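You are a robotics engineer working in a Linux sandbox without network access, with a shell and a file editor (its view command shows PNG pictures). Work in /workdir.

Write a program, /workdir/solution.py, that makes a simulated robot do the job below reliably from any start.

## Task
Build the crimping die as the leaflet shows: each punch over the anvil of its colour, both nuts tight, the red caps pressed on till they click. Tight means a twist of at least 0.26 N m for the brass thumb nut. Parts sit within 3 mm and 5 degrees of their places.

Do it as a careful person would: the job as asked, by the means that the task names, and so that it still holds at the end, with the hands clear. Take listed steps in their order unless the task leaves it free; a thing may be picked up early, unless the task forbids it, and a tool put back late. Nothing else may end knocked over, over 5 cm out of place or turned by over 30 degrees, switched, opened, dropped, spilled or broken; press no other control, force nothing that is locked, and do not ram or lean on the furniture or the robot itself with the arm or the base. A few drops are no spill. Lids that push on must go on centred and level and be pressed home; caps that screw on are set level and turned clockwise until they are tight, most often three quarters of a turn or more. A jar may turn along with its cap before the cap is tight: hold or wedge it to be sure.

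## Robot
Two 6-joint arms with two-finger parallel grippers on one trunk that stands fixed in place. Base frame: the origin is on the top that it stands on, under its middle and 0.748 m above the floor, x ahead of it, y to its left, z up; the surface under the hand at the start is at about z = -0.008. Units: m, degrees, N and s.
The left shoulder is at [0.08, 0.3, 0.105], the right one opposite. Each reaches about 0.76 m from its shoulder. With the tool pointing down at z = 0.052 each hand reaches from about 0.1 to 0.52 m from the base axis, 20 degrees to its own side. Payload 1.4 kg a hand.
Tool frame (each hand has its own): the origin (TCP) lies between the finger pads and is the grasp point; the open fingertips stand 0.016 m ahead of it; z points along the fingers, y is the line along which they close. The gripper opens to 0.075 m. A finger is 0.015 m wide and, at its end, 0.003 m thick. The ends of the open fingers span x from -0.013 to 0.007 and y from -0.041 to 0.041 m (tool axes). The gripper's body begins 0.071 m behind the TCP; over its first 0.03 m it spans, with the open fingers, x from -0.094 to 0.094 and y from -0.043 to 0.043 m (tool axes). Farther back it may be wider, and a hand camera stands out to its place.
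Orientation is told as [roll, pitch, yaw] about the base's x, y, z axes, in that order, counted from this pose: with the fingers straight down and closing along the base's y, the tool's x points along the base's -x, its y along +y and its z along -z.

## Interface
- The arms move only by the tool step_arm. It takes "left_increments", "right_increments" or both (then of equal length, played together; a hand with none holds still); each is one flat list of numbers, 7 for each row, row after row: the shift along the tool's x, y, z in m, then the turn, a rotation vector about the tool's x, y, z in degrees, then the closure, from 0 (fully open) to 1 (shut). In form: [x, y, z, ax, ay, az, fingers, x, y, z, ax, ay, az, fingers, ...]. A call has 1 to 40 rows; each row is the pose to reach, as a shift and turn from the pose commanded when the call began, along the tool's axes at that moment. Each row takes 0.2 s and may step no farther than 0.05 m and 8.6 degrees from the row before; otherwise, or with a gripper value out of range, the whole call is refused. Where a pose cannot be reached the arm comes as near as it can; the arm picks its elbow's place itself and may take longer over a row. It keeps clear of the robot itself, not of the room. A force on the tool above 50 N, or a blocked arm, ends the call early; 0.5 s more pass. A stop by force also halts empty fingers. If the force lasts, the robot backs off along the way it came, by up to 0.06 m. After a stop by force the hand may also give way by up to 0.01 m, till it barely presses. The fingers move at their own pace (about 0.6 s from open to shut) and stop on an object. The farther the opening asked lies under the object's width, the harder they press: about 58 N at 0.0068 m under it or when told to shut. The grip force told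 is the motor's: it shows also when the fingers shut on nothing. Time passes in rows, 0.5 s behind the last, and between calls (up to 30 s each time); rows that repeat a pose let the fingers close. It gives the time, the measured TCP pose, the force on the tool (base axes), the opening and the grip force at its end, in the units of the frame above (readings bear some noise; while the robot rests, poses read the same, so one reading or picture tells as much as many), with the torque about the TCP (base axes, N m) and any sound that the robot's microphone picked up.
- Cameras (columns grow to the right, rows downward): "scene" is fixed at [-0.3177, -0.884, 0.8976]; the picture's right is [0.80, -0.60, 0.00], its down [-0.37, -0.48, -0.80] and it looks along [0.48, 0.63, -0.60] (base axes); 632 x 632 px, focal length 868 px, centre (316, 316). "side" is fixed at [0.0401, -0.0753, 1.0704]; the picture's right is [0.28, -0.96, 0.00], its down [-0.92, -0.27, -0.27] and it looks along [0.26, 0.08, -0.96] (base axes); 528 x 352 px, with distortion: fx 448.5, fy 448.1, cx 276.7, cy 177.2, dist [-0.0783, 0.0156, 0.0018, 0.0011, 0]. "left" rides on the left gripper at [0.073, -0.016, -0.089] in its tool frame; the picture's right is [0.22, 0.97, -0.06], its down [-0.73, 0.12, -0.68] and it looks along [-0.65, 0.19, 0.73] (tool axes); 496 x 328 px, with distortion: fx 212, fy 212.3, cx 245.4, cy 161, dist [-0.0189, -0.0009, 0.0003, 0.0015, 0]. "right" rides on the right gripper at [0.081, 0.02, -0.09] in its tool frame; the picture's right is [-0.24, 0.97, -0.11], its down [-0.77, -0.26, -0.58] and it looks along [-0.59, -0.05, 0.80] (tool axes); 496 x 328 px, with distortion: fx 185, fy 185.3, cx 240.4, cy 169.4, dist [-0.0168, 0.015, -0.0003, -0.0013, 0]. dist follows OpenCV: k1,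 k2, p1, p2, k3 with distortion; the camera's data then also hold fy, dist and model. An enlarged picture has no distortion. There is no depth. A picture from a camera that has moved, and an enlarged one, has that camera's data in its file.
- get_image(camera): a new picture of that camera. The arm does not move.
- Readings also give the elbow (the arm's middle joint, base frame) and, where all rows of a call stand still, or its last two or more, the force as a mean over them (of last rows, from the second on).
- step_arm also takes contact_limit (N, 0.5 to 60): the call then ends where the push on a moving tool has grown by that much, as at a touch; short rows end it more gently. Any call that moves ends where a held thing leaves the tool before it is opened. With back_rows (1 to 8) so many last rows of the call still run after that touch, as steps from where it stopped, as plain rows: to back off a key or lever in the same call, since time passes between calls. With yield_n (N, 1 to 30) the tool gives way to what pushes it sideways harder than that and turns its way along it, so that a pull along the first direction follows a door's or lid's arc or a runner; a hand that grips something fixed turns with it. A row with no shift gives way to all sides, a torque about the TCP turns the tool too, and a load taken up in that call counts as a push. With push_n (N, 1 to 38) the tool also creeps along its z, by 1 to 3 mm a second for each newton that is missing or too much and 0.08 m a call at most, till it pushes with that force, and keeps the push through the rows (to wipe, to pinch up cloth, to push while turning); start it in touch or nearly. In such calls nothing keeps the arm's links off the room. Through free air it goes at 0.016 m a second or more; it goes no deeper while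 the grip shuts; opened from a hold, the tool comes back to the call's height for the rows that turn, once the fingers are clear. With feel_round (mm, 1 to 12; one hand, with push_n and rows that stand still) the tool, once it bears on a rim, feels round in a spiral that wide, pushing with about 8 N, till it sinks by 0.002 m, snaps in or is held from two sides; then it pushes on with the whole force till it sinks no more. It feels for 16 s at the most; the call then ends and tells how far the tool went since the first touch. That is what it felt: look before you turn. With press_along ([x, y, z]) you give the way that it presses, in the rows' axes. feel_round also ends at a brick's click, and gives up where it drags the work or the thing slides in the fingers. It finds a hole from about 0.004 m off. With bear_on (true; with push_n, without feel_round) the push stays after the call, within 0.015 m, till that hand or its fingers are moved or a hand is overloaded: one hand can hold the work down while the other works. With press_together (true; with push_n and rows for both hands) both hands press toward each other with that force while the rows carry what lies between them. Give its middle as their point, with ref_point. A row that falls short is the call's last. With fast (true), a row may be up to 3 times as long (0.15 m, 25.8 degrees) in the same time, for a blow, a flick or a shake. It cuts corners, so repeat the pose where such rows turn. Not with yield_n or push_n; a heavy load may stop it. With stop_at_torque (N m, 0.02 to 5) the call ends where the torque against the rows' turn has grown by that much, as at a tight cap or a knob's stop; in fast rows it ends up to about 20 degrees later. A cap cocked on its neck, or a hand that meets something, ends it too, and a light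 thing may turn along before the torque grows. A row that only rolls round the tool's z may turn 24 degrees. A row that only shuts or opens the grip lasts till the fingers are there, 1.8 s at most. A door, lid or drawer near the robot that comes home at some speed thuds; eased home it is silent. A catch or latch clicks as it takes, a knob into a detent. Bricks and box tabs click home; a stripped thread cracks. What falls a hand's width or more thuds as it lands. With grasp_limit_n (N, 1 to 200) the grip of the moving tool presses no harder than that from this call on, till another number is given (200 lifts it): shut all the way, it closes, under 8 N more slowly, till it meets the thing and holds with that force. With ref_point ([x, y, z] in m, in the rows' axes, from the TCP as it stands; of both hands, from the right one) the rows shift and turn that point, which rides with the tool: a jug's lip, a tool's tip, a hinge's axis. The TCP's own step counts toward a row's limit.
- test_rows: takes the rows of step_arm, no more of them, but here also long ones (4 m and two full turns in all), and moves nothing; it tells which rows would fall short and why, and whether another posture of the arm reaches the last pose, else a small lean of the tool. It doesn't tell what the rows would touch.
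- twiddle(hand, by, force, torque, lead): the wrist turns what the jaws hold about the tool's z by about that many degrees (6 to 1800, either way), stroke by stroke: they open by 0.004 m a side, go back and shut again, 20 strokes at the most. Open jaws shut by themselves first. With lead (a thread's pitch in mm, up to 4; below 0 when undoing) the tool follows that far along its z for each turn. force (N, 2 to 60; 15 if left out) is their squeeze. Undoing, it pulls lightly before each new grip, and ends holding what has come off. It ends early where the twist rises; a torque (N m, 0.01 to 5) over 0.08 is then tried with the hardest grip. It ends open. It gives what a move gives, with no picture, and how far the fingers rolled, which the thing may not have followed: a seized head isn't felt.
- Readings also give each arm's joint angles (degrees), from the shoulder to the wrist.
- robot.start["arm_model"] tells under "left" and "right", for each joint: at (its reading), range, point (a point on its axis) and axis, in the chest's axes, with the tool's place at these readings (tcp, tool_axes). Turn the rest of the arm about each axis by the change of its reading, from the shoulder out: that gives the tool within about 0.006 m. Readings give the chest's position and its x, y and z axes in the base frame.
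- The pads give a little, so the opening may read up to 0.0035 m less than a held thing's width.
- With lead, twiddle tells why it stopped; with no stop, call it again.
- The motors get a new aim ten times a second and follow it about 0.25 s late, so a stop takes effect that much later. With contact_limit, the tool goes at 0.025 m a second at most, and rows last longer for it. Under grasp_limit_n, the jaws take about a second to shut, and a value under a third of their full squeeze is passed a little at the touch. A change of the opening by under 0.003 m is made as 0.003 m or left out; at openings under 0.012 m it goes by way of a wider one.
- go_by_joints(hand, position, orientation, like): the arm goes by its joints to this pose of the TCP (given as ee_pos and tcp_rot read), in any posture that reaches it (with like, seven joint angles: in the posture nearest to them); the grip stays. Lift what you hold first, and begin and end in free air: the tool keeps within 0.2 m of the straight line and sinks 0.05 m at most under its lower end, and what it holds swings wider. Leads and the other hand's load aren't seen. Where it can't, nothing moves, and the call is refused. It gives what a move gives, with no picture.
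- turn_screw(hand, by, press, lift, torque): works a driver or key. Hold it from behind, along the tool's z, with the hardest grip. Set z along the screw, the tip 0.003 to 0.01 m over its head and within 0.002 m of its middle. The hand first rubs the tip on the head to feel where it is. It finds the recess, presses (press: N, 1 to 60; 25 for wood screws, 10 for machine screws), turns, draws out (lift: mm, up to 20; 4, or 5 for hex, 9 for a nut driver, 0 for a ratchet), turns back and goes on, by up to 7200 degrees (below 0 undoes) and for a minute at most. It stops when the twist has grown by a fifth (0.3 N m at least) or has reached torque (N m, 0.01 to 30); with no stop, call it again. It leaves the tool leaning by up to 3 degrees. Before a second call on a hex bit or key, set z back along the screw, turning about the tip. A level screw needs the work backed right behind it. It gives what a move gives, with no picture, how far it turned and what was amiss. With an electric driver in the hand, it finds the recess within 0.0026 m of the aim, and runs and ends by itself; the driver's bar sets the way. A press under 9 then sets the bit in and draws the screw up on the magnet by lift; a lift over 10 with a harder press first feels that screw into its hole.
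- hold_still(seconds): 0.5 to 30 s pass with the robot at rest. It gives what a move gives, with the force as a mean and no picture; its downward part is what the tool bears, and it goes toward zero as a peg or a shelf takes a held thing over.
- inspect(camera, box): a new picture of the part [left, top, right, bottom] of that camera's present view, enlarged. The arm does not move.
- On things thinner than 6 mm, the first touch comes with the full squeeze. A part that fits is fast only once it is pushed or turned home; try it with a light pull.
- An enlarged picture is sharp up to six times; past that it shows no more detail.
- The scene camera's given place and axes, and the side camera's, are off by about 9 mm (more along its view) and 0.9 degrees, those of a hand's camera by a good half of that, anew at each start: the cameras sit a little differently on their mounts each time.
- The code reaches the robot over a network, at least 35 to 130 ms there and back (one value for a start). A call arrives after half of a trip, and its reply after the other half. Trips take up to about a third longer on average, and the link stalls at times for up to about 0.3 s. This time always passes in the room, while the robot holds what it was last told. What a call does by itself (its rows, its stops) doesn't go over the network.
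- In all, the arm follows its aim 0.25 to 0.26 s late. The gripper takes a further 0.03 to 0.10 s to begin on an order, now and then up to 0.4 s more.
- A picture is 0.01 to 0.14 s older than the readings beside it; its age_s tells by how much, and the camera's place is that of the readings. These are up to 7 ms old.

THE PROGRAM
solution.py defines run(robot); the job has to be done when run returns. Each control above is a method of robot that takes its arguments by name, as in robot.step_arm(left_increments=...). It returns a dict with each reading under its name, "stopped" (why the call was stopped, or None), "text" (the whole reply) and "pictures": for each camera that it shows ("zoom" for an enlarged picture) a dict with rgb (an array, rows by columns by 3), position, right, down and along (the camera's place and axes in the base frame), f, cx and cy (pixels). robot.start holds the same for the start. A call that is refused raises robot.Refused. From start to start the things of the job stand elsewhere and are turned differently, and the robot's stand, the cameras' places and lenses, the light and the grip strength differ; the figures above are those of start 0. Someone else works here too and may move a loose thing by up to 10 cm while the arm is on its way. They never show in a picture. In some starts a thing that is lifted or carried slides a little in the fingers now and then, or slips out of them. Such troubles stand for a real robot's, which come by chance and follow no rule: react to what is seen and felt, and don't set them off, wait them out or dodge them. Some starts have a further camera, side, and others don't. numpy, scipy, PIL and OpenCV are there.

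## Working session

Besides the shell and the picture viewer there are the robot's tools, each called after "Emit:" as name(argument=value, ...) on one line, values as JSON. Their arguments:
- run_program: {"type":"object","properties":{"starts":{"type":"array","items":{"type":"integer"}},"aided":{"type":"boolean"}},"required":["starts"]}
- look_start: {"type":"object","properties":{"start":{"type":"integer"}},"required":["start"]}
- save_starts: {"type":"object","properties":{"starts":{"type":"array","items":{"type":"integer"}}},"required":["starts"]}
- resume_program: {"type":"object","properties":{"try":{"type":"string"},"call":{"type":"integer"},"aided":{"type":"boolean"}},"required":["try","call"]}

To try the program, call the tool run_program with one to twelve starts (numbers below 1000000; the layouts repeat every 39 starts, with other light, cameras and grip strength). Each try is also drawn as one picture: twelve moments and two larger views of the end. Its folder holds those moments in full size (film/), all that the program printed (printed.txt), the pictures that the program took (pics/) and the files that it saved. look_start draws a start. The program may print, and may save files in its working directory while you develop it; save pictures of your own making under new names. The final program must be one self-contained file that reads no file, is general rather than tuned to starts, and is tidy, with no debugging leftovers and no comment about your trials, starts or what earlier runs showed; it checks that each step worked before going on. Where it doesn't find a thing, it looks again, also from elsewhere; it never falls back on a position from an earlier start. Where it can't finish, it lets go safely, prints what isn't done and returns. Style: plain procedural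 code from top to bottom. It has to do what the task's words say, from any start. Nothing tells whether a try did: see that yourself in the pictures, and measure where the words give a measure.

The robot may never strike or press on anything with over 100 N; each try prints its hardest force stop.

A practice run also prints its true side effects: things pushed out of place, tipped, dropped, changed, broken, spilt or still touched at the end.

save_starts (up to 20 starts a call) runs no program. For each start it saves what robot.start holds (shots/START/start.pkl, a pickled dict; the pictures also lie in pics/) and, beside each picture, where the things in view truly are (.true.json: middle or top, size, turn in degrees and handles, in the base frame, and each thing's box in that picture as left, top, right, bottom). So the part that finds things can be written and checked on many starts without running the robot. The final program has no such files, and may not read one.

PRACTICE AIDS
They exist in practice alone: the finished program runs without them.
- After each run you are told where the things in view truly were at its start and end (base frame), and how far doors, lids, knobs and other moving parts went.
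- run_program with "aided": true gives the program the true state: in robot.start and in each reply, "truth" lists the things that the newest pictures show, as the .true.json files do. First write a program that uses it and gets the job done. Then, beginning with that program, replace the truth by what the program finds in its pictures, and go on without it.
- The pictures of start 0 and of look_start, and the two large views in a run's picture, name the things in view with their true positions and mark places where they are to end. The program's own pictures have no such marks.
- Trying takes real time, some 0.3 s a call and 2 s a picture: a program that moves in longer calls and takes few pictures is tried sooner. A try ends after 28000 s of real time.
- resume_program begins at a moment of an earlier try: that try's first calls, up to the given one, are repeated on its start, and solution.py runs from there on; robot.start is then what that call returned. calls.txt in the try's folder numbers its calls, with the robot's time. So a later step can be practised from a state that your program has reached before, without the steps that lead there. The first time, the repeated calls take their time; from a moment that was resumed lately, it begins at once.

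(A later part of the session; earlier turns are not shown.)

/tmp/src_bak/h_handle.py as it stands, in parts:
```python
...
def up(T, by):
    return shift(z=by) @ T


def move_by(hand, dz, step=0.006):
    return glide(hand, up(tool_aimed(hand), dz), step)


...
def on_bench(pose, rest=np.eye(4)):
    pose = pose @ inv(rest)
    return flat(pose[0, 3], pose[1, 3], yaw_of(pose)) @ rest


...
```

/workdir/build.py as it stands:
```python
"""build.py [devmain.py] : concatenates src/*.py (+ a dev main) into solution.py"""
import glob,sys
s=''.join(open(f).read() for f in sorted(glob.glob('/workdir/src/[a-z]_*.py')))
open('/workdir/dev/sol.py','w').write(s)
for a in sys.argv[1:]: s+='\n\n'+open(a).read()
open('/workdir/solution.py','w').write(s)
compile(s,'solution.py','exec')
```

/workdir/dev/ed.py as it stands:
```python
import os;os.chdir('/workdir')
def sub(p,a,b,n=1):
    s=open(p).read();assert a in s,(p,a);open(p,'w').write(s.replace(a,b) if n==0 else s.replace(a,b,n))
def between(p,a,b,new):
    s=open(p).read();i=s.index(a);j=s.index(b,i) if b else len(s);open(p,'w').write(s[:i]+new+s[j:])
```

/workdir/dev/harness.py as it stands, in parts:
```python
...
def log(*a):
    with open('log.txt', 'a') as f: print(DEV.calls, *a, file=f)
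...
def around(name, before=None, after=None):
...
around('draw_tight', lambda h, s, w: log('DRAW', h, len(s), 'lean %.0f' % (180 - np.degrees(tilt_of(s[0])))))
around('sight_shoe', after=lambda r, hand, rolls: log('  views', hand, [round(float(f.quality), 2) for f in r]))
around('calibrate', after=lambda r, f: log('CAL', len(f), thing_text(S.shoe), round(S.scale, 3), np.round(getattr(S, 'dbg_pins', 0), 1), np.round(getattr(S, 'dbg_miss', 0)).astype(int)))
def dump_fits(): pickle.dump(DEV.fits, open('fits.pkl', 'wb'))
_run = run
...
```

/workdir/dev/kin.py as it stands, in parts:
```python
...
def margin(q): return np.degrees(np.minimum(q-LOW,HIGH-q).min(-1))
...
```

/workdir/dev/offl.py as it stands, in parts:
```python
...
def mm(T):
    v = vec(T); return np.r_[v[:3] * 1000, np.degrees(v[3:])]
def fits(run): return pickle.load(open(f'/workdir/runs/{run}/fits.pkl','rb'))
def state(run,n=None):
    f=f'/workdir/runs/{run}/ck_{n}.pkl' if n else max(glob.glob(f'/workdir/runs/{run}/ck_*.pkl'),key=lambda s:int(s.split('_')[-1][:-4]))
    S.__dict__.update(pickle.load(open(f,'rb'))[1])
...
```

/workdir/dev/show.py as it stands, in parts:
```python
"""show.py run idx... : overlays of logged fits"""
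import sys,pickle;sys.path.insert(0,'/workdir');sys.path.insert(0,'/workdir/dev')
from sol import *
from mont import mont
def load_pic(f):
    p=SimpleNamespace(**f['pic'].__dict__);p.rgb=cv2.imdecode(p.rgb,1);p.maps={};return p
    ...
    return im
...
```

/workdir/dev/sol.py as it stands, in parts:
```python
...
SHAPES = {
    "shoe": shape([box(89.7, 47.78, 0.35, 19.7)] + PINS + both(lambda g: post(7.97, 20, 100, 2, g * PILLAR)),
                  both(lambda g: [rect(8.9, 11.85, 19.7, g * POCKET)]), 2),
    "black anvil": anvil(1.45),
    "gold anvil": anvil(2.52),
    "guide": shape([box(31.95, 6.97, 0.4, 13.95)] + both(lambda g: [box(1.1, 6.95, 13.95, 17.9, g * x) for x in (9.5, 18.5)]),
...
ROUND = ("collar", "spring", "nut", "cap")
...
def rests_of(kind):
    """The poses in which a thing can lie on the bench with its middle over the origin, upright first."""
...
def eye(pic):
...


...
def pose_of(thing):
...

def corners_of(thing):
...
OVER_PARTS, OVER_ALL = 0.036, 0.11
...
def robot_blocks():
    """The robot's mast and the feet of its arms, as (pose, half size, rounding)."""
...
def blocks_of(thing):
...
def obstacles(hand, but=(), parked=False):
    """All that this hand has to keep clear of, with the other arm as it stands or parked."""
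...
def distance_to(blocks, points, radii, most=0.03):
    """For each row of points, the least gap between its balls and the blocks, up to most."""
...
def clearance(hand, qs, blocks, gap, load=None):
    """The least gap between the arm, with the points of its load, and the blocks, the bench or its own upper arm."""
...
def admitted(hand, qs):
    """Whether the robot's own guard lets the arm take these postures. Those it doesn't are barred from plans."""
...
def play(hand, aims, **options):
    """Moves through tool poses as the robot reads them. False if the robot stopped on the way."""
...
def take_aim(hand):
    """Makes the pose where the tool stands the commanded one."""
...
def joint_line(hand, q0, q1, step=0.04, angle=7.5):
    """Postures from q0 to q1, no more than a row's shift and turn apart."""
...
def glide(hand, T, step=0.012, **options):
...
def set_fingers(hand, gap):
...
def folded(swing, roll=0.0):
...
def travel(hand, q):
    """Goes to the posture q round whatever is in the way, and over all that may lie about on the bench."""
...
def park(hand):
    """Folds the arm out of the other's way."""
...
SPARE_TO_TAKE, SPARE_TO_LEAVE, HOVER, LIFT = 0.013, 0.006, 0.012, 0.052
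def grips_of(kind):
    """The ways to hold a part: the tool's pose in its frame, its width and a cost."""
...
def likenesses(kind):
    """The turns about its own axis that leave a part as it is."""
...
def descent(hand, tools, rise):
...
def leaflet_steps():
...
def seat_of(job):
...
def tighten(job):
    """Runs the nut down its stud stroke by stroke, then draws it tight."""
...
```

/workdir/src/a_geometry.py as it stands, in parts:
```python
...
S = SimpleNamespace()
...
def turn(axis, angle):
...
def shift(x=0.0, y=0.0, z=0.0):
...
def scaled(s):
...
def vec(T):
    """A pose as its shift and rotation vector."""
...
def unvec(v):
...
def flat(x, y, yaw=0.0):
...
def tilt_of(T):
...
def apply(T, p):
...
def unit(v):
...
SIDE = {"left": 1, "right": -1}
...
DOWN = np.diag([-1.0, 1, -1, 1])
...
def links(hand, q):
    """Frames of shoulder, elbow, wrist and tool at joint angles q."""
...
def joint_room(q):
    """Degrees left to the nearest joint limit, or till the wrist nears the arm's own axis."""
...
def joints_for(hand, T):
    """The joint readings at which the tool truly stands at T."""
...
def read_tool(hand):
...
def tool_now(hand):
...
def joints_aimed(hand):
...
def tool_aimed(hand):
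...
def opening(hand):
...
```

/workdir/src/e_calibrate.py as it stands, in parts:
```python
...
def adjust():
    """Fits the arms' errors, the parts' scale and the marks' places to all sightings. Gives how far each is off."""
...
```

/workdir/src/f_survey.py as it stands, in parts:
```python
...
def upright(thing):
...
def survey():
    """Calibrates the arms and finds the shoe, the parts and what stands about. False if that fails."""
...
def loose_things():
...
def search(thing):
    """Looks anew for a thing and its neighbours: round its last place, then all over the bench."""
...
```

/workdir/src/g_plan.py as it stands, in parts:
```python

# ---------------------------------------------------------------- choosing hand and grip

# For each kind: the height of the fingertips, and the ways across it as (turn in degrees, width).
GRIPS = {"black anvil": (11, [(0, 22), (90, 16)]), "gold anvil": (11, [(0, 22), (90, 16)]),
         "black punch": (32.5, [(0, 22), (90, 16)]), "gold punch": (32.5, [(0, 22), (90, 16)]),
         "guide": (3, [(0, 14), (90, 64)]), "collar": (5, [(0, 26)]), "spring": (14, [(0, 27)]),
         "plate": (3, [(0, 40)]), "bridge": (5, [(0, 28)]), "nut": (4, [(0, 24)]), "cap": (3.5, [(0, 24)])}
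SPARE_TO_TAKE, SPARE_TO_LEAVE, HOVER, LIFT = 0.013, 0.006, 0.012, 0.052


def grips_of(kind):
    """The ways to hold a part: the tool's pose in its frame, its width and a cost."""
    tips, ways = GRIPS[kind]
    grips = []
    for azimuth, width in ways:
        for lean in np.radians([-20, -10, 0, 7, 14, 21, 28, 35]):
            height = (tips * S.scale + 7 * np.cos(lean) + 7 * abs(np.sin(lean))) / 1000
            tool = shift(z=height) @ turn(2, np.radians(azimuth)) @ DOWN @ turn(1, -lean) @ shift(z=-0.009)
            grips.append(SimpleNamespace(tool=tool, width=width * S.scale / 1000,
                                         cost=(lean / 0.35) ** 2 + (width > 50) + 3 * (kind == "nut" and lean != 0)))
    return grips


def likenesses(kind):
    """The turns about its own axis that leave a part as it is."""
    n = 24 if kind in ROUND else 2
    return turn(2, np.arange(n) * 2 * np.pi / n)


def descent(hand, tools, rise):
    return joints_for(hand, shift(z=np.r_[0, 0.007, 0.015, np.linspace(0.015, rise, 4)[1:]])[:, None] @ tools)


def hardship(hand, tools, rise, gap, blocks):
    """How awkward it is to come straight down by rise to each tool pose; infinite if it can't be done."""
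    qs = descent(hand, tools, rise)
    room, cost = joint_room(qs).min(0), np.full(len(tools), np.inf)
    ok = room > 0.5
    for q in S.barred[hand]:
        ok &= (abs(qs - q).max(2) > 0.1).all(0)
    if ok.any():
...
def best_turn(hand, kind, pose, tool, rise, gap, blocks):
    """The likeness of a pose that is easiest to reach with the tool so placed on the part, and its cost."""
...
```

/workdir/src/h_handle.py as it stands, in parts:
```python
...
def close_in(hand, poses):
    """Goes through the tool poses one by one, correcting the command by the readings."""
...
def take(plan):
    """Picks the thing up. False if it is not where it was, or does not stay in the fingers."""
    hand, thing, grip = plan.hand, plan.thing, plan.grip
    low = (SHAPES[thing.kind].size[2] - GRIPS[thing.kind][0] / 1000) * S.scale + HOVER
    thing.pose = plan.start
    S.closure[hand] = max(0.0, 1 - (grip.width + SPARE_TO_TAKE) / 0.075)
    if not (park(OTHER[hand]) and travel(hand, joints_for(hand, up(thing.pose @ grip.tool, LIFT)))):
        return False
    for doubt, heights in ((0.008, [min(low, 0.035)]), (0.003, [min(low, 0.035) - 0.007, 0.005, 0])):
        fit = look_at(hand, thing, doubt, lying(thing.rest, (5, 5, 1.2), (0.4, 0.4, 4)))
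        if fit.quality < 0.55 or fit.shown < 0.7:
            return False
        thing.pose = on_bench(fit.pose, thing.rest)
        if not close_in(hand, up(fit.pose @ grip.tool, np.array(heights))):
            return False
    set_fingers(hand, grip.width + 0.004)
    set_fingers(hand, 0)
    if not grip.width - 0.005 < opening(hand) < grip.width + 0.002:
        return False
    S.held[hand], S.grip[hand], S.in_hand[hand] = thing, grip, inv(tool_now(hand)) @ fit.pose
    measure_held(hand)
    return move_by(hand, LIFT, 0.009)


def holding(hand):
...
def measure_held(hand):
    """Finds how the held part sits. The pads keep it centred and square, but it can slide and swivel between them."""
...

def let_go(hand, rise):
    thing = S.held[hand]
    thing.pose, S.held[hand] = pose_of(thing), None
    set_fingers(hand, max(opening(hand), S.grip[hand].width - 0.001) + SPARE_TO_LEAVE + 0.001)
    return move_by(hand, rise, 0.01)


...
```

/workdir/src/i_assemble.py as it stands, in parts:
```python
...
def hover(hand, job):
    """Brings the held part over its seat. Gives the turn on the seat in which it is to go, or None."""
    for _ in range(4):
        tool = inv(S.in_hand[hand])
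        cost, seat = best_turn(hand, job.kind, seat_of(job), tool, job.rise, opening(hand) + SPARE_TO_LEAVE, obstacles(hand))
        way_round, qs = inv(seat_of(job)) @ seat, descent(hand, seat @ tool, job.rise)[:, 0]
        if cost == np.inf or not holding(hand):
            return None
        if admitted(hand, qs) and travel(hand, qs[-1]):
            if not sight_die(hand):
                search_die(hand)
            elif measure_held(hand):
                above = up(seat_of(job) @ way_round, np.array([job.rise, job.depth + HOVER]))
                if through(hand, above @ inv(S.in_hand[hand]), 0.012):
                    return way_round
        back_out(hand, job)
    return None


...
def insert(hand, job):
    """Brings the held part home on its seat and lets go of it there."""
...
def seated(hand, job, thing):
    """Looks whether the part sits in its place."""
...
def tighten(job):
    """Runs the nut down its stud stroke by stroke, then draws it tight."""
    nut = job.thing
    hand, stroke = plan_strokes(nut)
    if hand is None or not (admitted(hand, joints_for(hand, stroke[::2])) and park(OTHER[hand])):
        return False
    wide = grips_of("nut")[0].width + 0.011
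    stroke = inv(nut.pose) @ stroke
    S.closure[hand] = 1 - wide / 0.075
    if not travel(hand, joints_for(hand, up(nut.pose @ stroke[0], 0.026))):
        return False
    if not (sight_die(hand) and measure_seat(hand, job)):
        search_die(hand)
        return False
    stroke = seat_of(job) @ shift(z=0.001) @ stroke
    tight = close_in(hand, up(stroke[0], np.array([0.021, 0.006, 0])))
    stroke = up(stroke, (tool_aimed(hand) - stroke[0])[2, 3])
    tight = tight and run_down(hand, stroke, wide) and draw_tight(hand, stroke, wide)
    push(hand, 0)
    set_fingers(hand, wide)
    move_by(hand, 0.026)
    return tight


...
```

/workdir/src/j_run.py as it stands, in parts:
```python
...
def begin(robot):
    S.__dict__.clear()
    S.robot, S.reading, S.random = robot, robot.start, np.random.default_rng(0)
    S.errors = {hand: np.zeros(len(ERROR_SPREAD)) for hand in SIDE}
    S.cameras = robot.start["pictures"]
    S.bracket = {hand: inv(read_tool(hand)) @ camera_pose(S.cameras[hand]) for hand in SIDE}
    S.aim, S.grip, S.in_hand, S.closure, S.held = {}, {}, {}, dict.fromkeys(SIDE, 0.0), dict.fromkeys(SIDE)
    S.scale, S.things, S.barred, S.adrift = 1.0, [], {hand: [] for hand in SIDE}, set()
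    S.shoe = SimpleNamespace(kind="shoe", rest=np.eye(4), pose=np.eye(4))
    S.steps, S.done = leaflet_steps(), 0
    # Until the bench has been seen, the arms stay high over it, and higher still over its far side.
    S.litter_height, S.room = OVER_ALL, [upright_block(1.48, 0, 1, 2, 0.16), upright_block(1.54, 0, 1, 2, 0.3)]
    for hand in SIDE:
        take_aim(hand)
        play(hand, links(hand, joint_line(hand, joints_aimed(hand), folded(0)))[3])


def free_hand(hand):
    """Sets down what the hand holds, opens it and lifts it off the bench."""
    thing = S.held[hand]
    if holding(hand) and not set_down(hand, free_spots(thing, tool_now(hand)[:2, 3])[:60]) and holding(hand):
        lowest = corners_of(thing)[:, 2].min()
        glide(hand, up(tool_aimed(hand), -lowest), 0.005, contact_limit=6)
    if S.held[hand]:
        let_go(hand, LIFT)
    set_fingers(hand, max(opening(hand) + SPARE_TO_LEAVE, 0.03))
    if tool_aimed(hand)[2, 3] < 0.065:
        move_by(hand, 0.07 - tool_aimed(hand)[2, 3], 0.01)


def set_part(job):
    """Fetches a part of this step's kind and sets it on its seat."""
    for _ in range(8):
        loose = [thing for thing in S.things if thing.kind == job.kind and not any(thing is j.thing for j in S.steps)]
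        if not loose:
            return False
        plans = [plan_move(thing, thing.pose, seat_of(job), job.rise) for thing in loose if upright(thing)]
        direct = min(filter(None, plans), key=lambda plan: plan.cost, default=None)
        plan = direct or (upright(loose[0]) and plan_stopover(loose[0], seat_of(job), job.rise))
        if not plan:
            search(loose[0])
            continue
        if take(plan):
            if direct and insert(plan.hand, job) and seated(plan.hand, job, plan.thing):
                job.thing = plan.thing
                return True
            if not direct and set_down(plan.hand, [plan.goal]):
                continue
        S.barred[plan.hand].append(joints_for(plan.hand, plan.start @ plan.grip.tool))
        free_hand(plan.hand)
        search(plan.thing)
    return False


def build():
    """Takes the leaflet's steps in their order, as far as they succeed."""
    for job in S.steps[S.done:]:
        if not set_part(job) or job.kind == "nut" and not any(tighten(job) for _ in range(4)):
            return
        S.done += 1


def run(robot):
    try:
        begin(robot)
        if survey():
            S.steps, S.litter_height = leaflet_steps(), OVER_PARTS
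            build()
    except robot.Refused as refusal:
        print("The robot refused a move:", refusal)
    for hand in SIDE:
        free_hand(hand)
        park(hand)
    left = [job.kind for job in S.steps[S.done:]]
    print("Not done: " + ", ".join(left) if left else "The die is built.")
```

```bash
cd /workdir; cat > /tmp/h.py <<'E'
import sys;sys.path[:0]=['/workdir/dev']
from offl import *
for run,ck,n in (('032_start2',466,75),('032_start2',466,79),('032_start11',242,2)):
    state(run,ck); f=fits(run)[n]; job=S.steps[S.done]; hand=f['pic'].hand
    thing=[t for t in S.things if t.kind==job.kind][0]
    inh=f['lens']@f['T']@scaled(1/S.scale)
    g=min(grips_of(job.kind),key=lambda g:norm(vec(inh@g.tool)))
    print(run,hand,'off',mm(inh@g.tool))
    for tool in (g.tool,inv(inh)):
        qs=descent(hand,seat_of(job)@likenesses(job.kind)@tool,job.rise)
        print(' room',joint_room(qs).T, '\n gaps',1000*clearance(hand,qs.reshape(-1,6),obstacles(hand,[thing],parked=True),g.width+SPARE_TO_LEAVE).reshape(len(qs),-1).T)
        print(np.degrees(qs[-1]).round())
E
python3 /tmp/h.py
```

```text
032_start2 left off [-0.17  0.03 -2.25  0.31 -0.05 -0.08]
 room [[17.27 15.7  13.89 11.05  8.16  5.21]
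 [-9.39 -9.37 -9.34 -9.31 -9.27 -9.24]] 
 gaps [[ 2.94  9.94 16.76 18.15 24.74 30.  ]
 [ 2.94  9.94 13.26 18.24 25.54 30.  ]]
[[-45.  17.  78.  83.  -1. -47.]
 [-40.  13.  83.  91.   9. 127.]]
 room [[18.02 16.46 14.65 11.82  8.95  6.01]
 [-9.19 -9.17 -9.14 -9.11 -9.07 -9.04]] 
 gaps [[ 0.6   7.6  15.59 17.7  23.23 30.  ]
 [ 0.6   7.6  12.55 17.19 23.76 30.  ]]
[[-45.  17.  79.  82.  -1. -47.]
 [-39.  13.  84.  91.   9. 127.]]
032_start2 left off [-0.39 -0.14 -1.87 -0.52 -0.09  0.14]
 room [[17.27 15.7  13.89 11.05  8.16  5.21]
 [-9.39 -9.37 -9.34 -9.31 -9.27 -9.24]] 
 gaps [[ 2.94  9.94 16.76 18.15 24.74 30.  ]
 [ 2.94  9.94 13.26 18.24 25.54 30.  ]]
[[-45.  17.  78.  83.  -1. -47.]
 [-40.  13.  83.  91.   9. 127.]]
 room [[17.12 15.55 13.75 10.91  8.03  5.08]
 [-9.68 -9.66 -9.63 -9.6  -9.56 -9.53]] 
 gaps [[ 0.88  7.88 15.88 17.48 23.2  30.  ]
 [ 0.88  7.88 12.7  17.62 24.22 30.  ]]
[[-45.  17.  78.  83.  -1. -47.]
 [-40.  12.  84.  90.  10. 128.]]
032_start11 right off [-0.4   0.13 -2.63 -0.22  1.37  0.22]
 room [[-8.5  -8.5  -8.49 -8.45 -8.42 -8.39]
 [27.65 26.2  24.52 18.63 12.26  5.13]] 
 gaps [[ 3.69 10.69 13.92 23.4  29.26 30.  ]
 [ 3.69 10.69 13.92 23.4  29.26 30.  ]]
[[  33.   33.   61.   88.   -3. -126.]
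 [  37.   38.   52.   83.    8.   49.]]
 room [[-8.8  -8.79 -8.78 -8.75 -8.72 -8.69]
 [29.81 28.37 26.7  20.87 14.62  7.72]] 
 gaps [[ 0.87  7.87 12.91 22.51 28.96 30.  ]
 [ 0.87  7.87 13.06 22.56 28.64 30.  ]]
[[  33.   34.   59.   90.   -4. -127.]
 [  37.   36.   56.   80.    9.   49.]]
```

```bash
cd /workdir; cat > /tmp/h.py <<'E'
import sys;sys.path[:0]=['/workdir/dev']
from offl import *
for run in ('032_start1','032_start2','032_start9','032_start11'):
    state(run); F=fits(run); out=[]
    for i,f in enumerate(F):
        if f['held'] and not F[i-1]['held'] and F[i-1]['kind']==f['kind']:
            inh=f['lens']@f['T']@scaled(1/S.scale)
            g=min(grips_of(f['kind']),key=lambda g:norm(vec(inh@g.tool)))
            o=mm(inh@g.tool); out.append('%s %.1f/%.1f'%(f['kind'][-5:],o[0],o[2]))
    print(run,', '.join(out))
E
python3 /tmp/h.py
```

```text
032_start1 anvil -0.6/-2.3, anvil 0.5/-0.2, guide -0.8/1.2, ollar -0.8/-1.7, ollar -0.8/-1.8, pring -1.1/0.4, pring -1.1/1.0, plate 0.2/-0.4, punch -1.0/-0.1, punch 1.4/1.4, ridge -0.4/-1.5, ridge 0.6/-0.6, nut 0.4/0.7, nut -0.5/0.2, cap -0.3/-0.2, cap -0.7/-2.3
032_start2 anvil -0.0/-0.9, anvil -0.7/-1.5, guide -1.0/-0.6, ollar -0.2/-0.2, ollar -0.2/-0.3, pring 0.6/-1.7, pring 0.3/-0.4, plate -1.0/-2.0, punch -0.2/-2.2, punch -0.4/-1.9, punch -1.1/-1.9, punch -2.0/-1.0, punch 1.1/-0.6, ridge 0.4/0.2, nut -0.6/-2.2, nut 0.7/0.8, cap -1.4/0.4, cap 0.4/-1.8
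032_start9 anvil -0.0/0.3, anvil 0.1/-0.4, guide -0.2/-0.5, ollar -0.8/-0.6, ollar 0.2/-1.1, pring 0.5/1.3, pring 0.1/2.0, pring -3.1/2.3, plate 0.3/-1.4, punch -0.4/0.6, punch -1.1/1.8, ridge -0.0/-0.4, nut -0.5/-2.3, nut -0.3/1.0, cap -0.8/-1.2, cap 0.4/-0.0
032_start11 anvil -0.4/-2.6, anvil -1.0/-1.0, anvil -2.2/-1.7, guide 1.5/1.4, ollar -0.6/-1.8, ollar -0.5/-0.6, pring -1.4/-1.6, pring -0.1/4.8, plate 0.7/-1.1, punch 0.2/-0.9, punch 0.1/-0.5, ridge 0.8/2.5, nut -0.6/-1.1, nut -0.4/-1.1, cap 0.0/-0.8, cap -0.4/-0.9
```

```bash
cd /workdir; cat > /tmp/e.py <<'E'
import sys;sys.path.insert(0,'/workdir/dev')
from ed import *
open('src/g_plan.py','w').write('''

# ---------------------------------------------------------------- choosing hand and grip

# For each kind: the height of the fingertips, and the ways across it as (turn in degrees, width).
GRIPS = {"black anvil": (11.5, [(0, 22), (90, 16)]), "gold anvil": (11.5, [(0, 22), (90, 16)]),
         "black punch": (33, [(0, 22), (90, 16)]), "gold punch": (33, [(0, 22), (90, 16)]),
         "guide": (3.5, [(0, 14), (90, 64)]), "collar": (5, [(90, 26)]), "spring": (14, [(90, 27)]),
         "plate": (3.5, [(0, 40)]), "bridge": (5, [(0, 28)]), "nut": (4, [(90, 24)]), "cap": (3.5, [(90, 24)])}
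SPARE_TO_TAKE, SPARE_TO_LEAVE, HOVER, LIFT = 0.013, 0.006, 0.012, 0.052


def pads_at(point, azimuth, lean):
    """The tool's pose when the middle of its pads is at the point."""
    return shift(*point) @ turn(2, azimuth) @ DOWN @ turn(1, -lean) @ shift(z=-0.009)


def grips_of(kind):
    """The ways to hold an upright part: the tool's pose in its frame, its width, a cost and how it is left to rest."""
    tips, ways = GRIPS[kind]
    grips = []
    for azimuth, width in ways:
        for lean in np.radians([-20, -10, 0, 7, 14, 21, 28, 35]):
            height = (tips * S.scale + 7 * np.cos(lean) + 7 * abs(np.sin(lean))) / 1000
            grips.append(SimpleNamespace(tool=pads_at([0, 0, height], np.radians(azimuth), lean),
                                         width=width * S.scale / 1000, rest=np.eye(4),
                                         cost=(lean / 0.35) ** 2 + (width > 50) + 3 * (kind == "nut" and lean != 0)))
    return grips


def fallen_grips(thing, righting):
    """The ways to hold a part that has fallen over, and to leave it as it lies or turned toward upright."""
    (tips, ways), form, rest, grips = GRIPS[thing.kind], SHAPES[thing.kind], thing.rest, []
    waist = np.maximum(apply(rest, np.array([0, 0, max(tips + 3, 13) * S.scale / 1000])), [-1, -1, 0.0125])
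    # A part that lies quite flat has a wide base, and settles on it from a slant.
    swing = righting * (tilt_of(rest) if tilt_of(rest) < np.radians(85) else np.radians(78))
    for azimuth, width in ways:
        for across in np.outer([1, -1], (rest @ turn(2, np.radians(azimuth)))[:3, 1]):
            axis = unit(across * [1, 1, 0]) * np.copysign(1, np.cross(across, rest[:3, 2])[2])
            after = unvec(np.r_[0, 0, 0, axis * swing]) @ rest
            lowest = apply(after, np.vstack(form.corners) * S.scale)[:, 2].min()
            after = shift(*-apply(after, form.middle * S.scale)[:2], -lowest) @ after
            for lean in np.radians([-38, -35, -32, 38, 41, 44] if righting else [-20, 0, 15, 30]):
                if abs(across[2]) < 0.2:
                    grips.append(SimpleNamespace(tool=inv(rest) @ pads_at(waist, np.arctan2(-across[0], across[1]), lean),
                                                 width=width * S.scale / 1000, rest=after, cost=(lean / 0.35) ** 2))
    return grips


def likenesses(kind, pose):
    """The poses, turned about the upright, in which a part is the same as at this one."""
    n = 1 if abs(pose[2, 2]) < 0.9 else 24 if kind in ROUND else 2
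    return pose @ turn(2, np.arange(n) * 2 * np.pi / n)


def descent(hand, tools, rise):
    return joints_for(hand, shift(z=np.r_[0, 0.007, 0.015, np.linspace(0.015, rise, 4)[1:]])[:, None] @ tools)


def easiest(hand, poses, tool, rise, gap, blocks):
    """The pose of a part to which the tool, so placed on it, comes straight down by rise most easily,
    and how awkward that is; infinite if there is none. A part that is held already gets less margin."""
    qs, slack = descent(hand, poses @ tool, rise), S.held[hand] is not None
    room, cost = joint_room(qs).min(0), np.full(len(poses), np.inf)
    ok = room > (-1 if slack else 0.5)
    for q in S.barred[hand]:
        ok &= (abs(qs - q).max(2) > (0.05 if slack else 0.1)).all(0)
    if ok.any():
        gaps = clearance(hand, qs[:, ok].reshape(-1, 6), blocks, min(gap, 0.075)).reshape(len(qs), -1)
        awkward = ((np.maximum(0.012 - gaps, 0) / 0.009) ** 2).sum(0) + (np.maximum(7 - room[ok], 0) / 4) ** 2
        cost[ok] = np.where(gaps.min(0) > (-0.002 if slack else 0.001), awkward + 0.1 * qs[0, ok, 5] ** 2, np.inf)
    return poses[cost.argmin()], cost.min()


def plan_move(thing, grips, starts, goals, rise=LIFT):
    """The cheapest hand and grip that take the thing at one of the starts and leave it at one of the goals, or None."""
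    for _ in range(6):
        plans = []
        for hand in SIDE:
            blocks = obstacles(hand, [thing], parked=True)
            for grip in grips:
                start, take = easiest(hand, starts, grip.tool, LIFT, grip.width + SPARE_TO_TAKE, blocks)
                if take < np.inf:
                    goal, leave = easiest(hand, goals @ grip.rest, grip.tool, rise, grip.width + SPARE_TO_LEAVE, blocks)
                    plans.append(SimpleNamespace(thing=thing, hand=hand, grip=grip, start=start, goal=goal,
                                                 cost=take + leave + grip.cost))
        plan = min((plan for plan in plans if plan.cost < np.inf), key=lambda plan: plan.cost, default=None)
        if plan is None or all(admitted(plan.hand, descent(plan.hand, pose @ plan.grip.tool, by)[:, 0])
                               for pose, by in ((plan.start, LIFT), (plan.goal, rise))):
            return plan
    return None


def plan_seating(thing, pose, job):
    kind = thing.kind
    return plan_move(thing, grips_of(kind), likenesses(kind, pose), likenesses(kind, seat_of(job)), job.rise)


def free_spots(thing, near):
    """Places for the thing on the bare bench, each as its likenesses, the roomier and nearer ones first."""
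    blocks = robot_blocks() + S.room + [block for other in S.things if other is not thing for block in blocks_of(other)]
    poses = np.vstack([flat(*S.spots.T[:2], yaw) for yaw in np.radians([0] if thing.kind in ROUND else [0, 45, 90, 135])])
    points = SHAPES[thing.kind].points[::20]
    room = distance_to(blocks, apply(poses, points), np.zeros(len(points)), 0.045)
    order = np.argsort(norm(poses[:, :2, 3] - near, axis=1) - 5 * room + S.random.uniform(0, 0.12, len(poses)))
    return [likenesses(thing.kind, pose) for pose in poses[order[room[order] > 0.015][:60]]]


def plan_stopover(thing, job):
    """A move to a place on the bench from where the thing can be brought to its seat, or None."""
    for spot in free_spots(thing, [0.3, 0.25 * (thing.pose + seat_of(job))[1, 3]]):
        plan = plan_move(thing, grips_of(thing.kind), likenesses(thing.kind, thing.pose), spot)
        if plan and plan_seating(thing, plan.goal, job):
            return plan
    return None


def plan_righting(thing):
    """A move that turns a fallen thing toward upright, else one that lays it where that can be done, or None."""
    starts, spots = likenesses(thing.kind, thing.pose), free_spots(thing, [0.3, 0.5 * thing.pose[1, 3]])
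    for spot in spots:
        plan = plan_move(thing, fallen_grips(thing, True), starts, spot)
        if plan:
            return plan
    for spot in spots:
        then = plan_move(thing, fallen_grips(thing, True), spot @ thing.rest, spot)
        plan = then and plan_move(thing, fallen_grips(thing, False), starts, then.start[None] @ inv(thing.rest))
        if plan:
            return plan
    return None
''')
p='src/h_handle.py'
sub(p,'''    low = (SHAPES[thing.kind].size[2] - GRIPS[thing.kind][0] / 1000) * S.scale + HOVER
    thing.pose = plan.start
''','''    thing.pose = plan.start
    over = min(corners_of(thing)[:, 2].max() + HOVER - (plan.start @ grip.tool @ shift(z=0.016))[2, 3], 0.035)
''')
sub(p,"((0.008, [min(low, 0.035)]), (0.003, [min(low, 0.035) - 0.007, 0.005, 0]))","((0.008, [over]), (0.003, [over - 0.007, 0.005, 0]))")
between(p,'def let_go',None,'''def lift_off(hand, rise):
    """Draws the open hand straight up."""
    top = up(tool_aimed(hand), rise)
    return any(glide(hand, top, 0.01) for _ in range(2))


def let_go(hand, rise):
    thing = S.held[hand]
    thing.pose, S.held[hand] = pose_of(thing), None
    set_fingers(hand, max(opening(hand), S.grip[hand].width - 0.001) + SPARE_TO_LEAVE + 0.001)
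    return lift_off(hand, rise)


def set_down(hand, spots):
    """Leaves the held part on the bench, in the easiest pose of the first of these spots that can be reached."""
    thing, blocks = S.held[hand], obstacles(hand)
    for spot in spots:
        goal, cost = easiest(hand, spot, inv(S.in_hand[hand]), LIFT, opening(hand) + SPARE_TO_LEAVE, blocks)
        if cost < np.inf and holding(hand) and travel(hand, joints_for(hand, up(goal, LIFT) @ inv(S.in_hand[hand]))):
            measure_held(hand)
            close_in(hand, up(goal, np.array([0.012, 0.004])) @ inv(S.in_hand[hand]))
            move_by(hand, -0.007, 0.003)
            let_go(hand, LIFT + 0.003)
            thing.rest = S.grip[hand].rest
            thing.pose = on_bench(thing.pose, thing.rest)
            return True
    return False
''')
p='src/i_assemble.py'
sub(p,'''        tool = inv(S.in_hand[hand])
        cost, seat = best_turn(hand, job.kind, seat_of(job), tool, job.rise, opening(hand) + SPARE_TO_LEAVE, obstacles(hand))
''','''        tool, seats = inv(S.in_hand[hand]), likenesses(job.kind, seat_of(job))
        seat, cost = easiest(hand, seats, tool, job.rise, opening(hand) + SPARE_TO_LEAVE, obstacles(hand))
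''')
sub(p,"    move_by(hand, 0.026)\n","    lift_off(hand, 0.026)\n")
p='src/j_run.py'
sub(p,'''    if holding(hand) and not set_down(hand, free_spots(thing, tool_now(hand)[:2, 3])[:60]) and holding(hand):
        lowest = corners_of(thing)[:, 2].min()
        glide(hand, up(tool_aimed(hand), -lowest), 0.005, contact_limit=6)
''','''    if holding(hand):
        set_down(hand, [spot @ S.grip[hand].rest for spot in free_spots(thing, tool_now(hand)[:2, 3])])
    if holding(hand):
        glide(hand, up(tool_aimed(hand), -corners_of(thing)[:, 2].min()), 0.005, contact_limit=6)
''')
sub(p,"        move_by(hand, 0.07 - tool_aimed(hand)[2, 3], 0.01)","        lift_off(hand, 0.07 - tool_aimed(hand)[2, 3])")
between(p,'def set_part','def build','''def set_part(job):
    """Fetches a part of this step's kind and sets it on its seat."""
    for _ in range(12):
        loose = [thing for thing in loose_things() if thing.kind == job.kind]
        if not loose:
            return False
        plans = [plan_seating(thing, thing.pose, job) for thing in loose if upright(thing)]
        direct = min(filter(None, plans), key=lambda plan: plan.cost, default=None)
        plan = direct or (plan_stopover(loose[0], job) if upright(loose[0]) else plan_righting(loose[0]))
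        if not plan:
            search(loose[0])
            continue
        taken, fallen = take(plan), not upright(plan.thing)
        if taken and direct and insert(plan.hand, job) and seated(plan.hand, job, plan.thing):
            job.thing = plan.thing
            return True
        moved = taken and not direct and set_down(plan.hand, [plan.goal[None]])
        if not moved:
            S.barred[plan.hand].append(joints_for(plan.hand, plan.start @ plan.grip.tool))
            free_hand(plan.hand)
        if fallen or not moved:
            search(plan.thing)
    return False


''')
p='dev/harness.py'
sub(p,"around('sight_shoe'","around('sight_mark'")
between(p,"around('calibrate', after","def dump_fits","""around('calibrate_on', after=lambda r, mark, *a: log('CAL', mark.kind, r and len(r), r and mm(mark.pose), round(S.scale, 3), S.sightings and np.round(adjust()).astype(int)))
""")
E
python3 /tmp/e.py; python3 build.py dev/harness.py; cat dev/wide.py; ls runs/031_start7; tail -20 runs/031_start7/log.txt | cut -c1-200; grep -n "held thing" runs/031_start7/log.txt | cut -c1-200
```

```text
import sys,time,resource;sys.path[:0]=['/workdir/dev']
from sw import *
def loadw(run,n=None):
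    f=f'/workdir/runs/{run}/wide_{n}.pkl' if n else min(glob.glob(f'/workdir/runs/{run}/wide_*.pkl'),key=lambda s:int(s.split('_')[-1][:-4]))
    d=pickle.load(open(f,'rb'));S.__dict__.update(d['S']);return [load_pic(dict(pic=p)) for p in d['pics']]
def text(t): return '%s(%d,%d%s)%.2f'%(t.kind,*middle_of(t)[:2]*1000,'' if upright(t) else ' tilt %d'%np.degrees(tilt_of(t.rest)),max([s for s,u in S.dbg if u is t],default=0))
PAL=np.array([(0,120,0),(128,128,128),(255,255,255),(0,220,220),(0,0,255),(255,0,0),(0,255,100),(0,0,0)],np.uint8)
def views(pics,x,y,r=.05,z=.01):
    ims=[]
    for p in pics:
        P=apply(inv(eye(p)),np.array([x,y,z]))
        if inside(p,project(p,P)) and norm(P)<.62:
            c=crop(p,np.array([x,y,z]),r);k=200/max(c.size);ims.append(np.vstack([cv2.resize(a,None,fx=k,fy=k) for a in (c.rgb[...,::-1],PAL[hues(c)])]))
    mont(ims[:7],min(7,len(ims)))
if __name__=='__main__':
    for a in sys.argv[1:]:
        pics=loadw(*a.split(':'));n=len(S.things);t0=time.time();S.dbg=[];find_things(pics)
        print(a,'%.0fs %dMB'%(time.time()-t0,resource.getrusage(0).ru_maxrss/1e3),missing(),[text(t) for t in S.things[n:] if t.kind!='block' and (n>1 or not upright(t) or float(text(t)[-4:])<.7)])
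calls.txt
ck_242.pkl
film
film.png
fits.pkl
log.txt
pics
printed.txt
solution.py
wide_242.pkl
wide_273.pkl
wide_288.pkl
wide_302.pkl
wide_316.pkl
wide_330.pkl
wide_344.pkl
wide_358.pkl
wide_372.pkl
255   FAILED follow
255   FAILED take
255   width 0.0 46.3
258 SEARCH black anvil(107,67,-18)
273 FOUND ['black anvil(104,40,-9 tilt 89) 0.81'] missing []
273 SEARCH black anvil(104,40,-9 tilt 89)
288 FOUND ['black anvil(103,41,-9 tilt 89) 0.70'] missing []
288 SEARCH black anvil(103,41,-9 tilt 89)
302 FOUND ['black anvil(104,41,-9 tilt 89) 0.75'] missing []
302 SEARCH black anvil(104,41,-9 tilt 89)
316 FOUND ['black anvil(102,41,-9 tilt 89) 0.73'] missing []
316 SEARCH black anvil(102,41,-9 tilt 89)
330 FOUND ['black anvil(104,41,-8 tilt 89) 0.81'] missing []
330 SEARCH black anvil(104,41,-8 tilt 89)
344 FOUND ['black anvil(103,40,-9 tilt 89) 0.82'] missing []
344 SEARCH black anvil(103,40,-9 tilt 89)
358 FOUND ['black anvil(102,41,-8 tilt 89) 0.75'] missing []
358 SEARCH black anvil(102,41,-8 tilt 89)
372 FOUND ['black anvil(103,41,-9 tilt 89) 0.77'] missing []
375 END 0 313 47 317
11:254   TEXT step_arm stopped in row 6 (left hand): the held thing left the tool; the commanded pose is now the measured one
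```

```bash
cd /workdir; cat > dev/right.py <<'E'
import sys,time;sys.path[:0]=['/workdir/dev']
from offl import *
import sol
sol.admitted=lambda *a:True
rng=np.random.default_rng(1)
for run in sys.argv[1:]:
    ck=min(int(f.split('_')[-1][:-4]) for f in glob.glob(f'/workdir/runs/{run}/ck_*.pkl'))
    state(run,ck)
    for job in S.steps:
        t=[t for t in loose_things() if t.kind==job.kind][0]; home=t.pose; out=[]
        for rest in rests_of(t.kind)[1:]:
            t.rest=scaled(S.scale)@rest@scaled(1/S.scale); t.pose=flat(*home[:2,3]+rng.normal(0,.01,2),rng.uniform(0,7))@t.rest
            t0=time.time();p=plan_righting(t)
            out.append('%d->%s (%.0fs)'%(np.degrees(tilt_of(t.rest)),p and '%d c%.0f l%.0f/%.0f'%(np.degrees(tilt_of(p.goal)),p.cost,180-np.degrees(tilt_of(p.start@p.grip.tool)),180-np.degrees(tilt_of(p.goal@p.grip.tool))),time.time()-t0))
        print(run,t.kind,' | '.join(out),flush=True)
        t.rest=np.eye(4);t.pose=seat_of(job);job.thing=t
E
timeout 550 python3 dev/right.py 031_start7
```

```text
031_start7 black anvil 89->11 c4 l32/46 (0s) | 89->11 c4 l32/46 (0s)
031_start7 gold anvil 89->11 c5 l38/40 (0s) | 89->89 c1 l0/0 (1s)
031_start7 guide 89->11 c8 l38/40 (0s) | 89->11 c4 l32/46 (0s) | 179->102 c6 l38/40 (0s)
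031_start7 collar 89->11 c5 l38/40 (0s)
031_start7 collar 89->11 c4 l32/46 (0s)
031_start7 spring 89->89 c1 l0/0 (2s)
031_start7 spring 89->11 c4 l32/46 (0s)
031_start7 plate 123->None (0s) | 179->102 c9 l38/40 (0s)
031_start7 black punch 80->0 c5 l38/42 (0s) | 82->0 c4 l32/50 (0s) | 179->102 c9 l44/34 (0s)
031_start7 gold punch 80->0 c4 l32/48 (0s) | 82->0 c5 l38/45 (0s) | 179->102 c9 l44/34 (0s)
031_start7 bridge 89->None (0s) | 179->102 c6 l44/34 (0s)
031_start7 nut 89->11 c5 l32/46 (0s) | 179->101 c4 l32/46 (0s)
031_start7 nut 89->11 c5 l38/40 (0s) | 179->101 c4 l32/46 (1s)
031_start7 cap 89->11 c4 l32/46 (0s) | 179->101 c4 l32/46 (1s)
031_start7 cap 89->11 c4 l32/46 (0s) | 179->101 c4 l32/46 (0s)
```

```bash
cd /workdir; cat > /tmp/e.py <<'E'
import sys;sys.path.insert(0,'/workdir/dev')
from ed import *
p='src/j_run.py'
between(p,'def build',None,'''def build():
    """Takes the leaflet's steps in their order, as far as they succeed."""
    for hand in SIDE:
        take_aim(hand)
        play(hand, links(hand, joint_line(hand, joints_aimed(hand), folded(0)))[3])
    if not survey():
        print("The die shoe was not found.")
        return
    S.steps, S.litter_height = leaflet_steps(), OVER_PARTS
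    for job in S.steps:
        if not set_part(job) or job.kind == "nut" and not any(tighten(job) for _ in range(4)):
            return
        S.done += 1


def stand_clear():
    for hand in SIDE:
        free_hand(hand)
    for hand in SIDE:
        park(hand)


def run(robot):
    begin(robot)
    for stage in (build, stand_clear):
        try:
            stage()
        except robot.Refused as refusal:
            print("The robot refused a move:", refusal)
    left = [job.kind for job in S.steps[S.done:]]
    print("Not done: " + ", ".join(left) if left else "The die is built.")
''')
sub(p,'''    for hand in SIDE:
        take_aim(hand)
        play(hand, links(hand, joint_line(hand, joints_aimed(hand), folded(0)))[3])


def free_hand''','''

def free_hand''')
sub(p,"    S.aim, S.grip, S.in_hand, S.closure, S.held = {}, {}, {}, dict","    S.aim = {hand: read_tool(hand) for hand in SIDE}\n    S.grip, S.in_hand, S.closure, S.held = {}, {}, dict")
E
python3 /tmp/e.py; python3 build.py dev/harness.py
```

```text
(no output)
```

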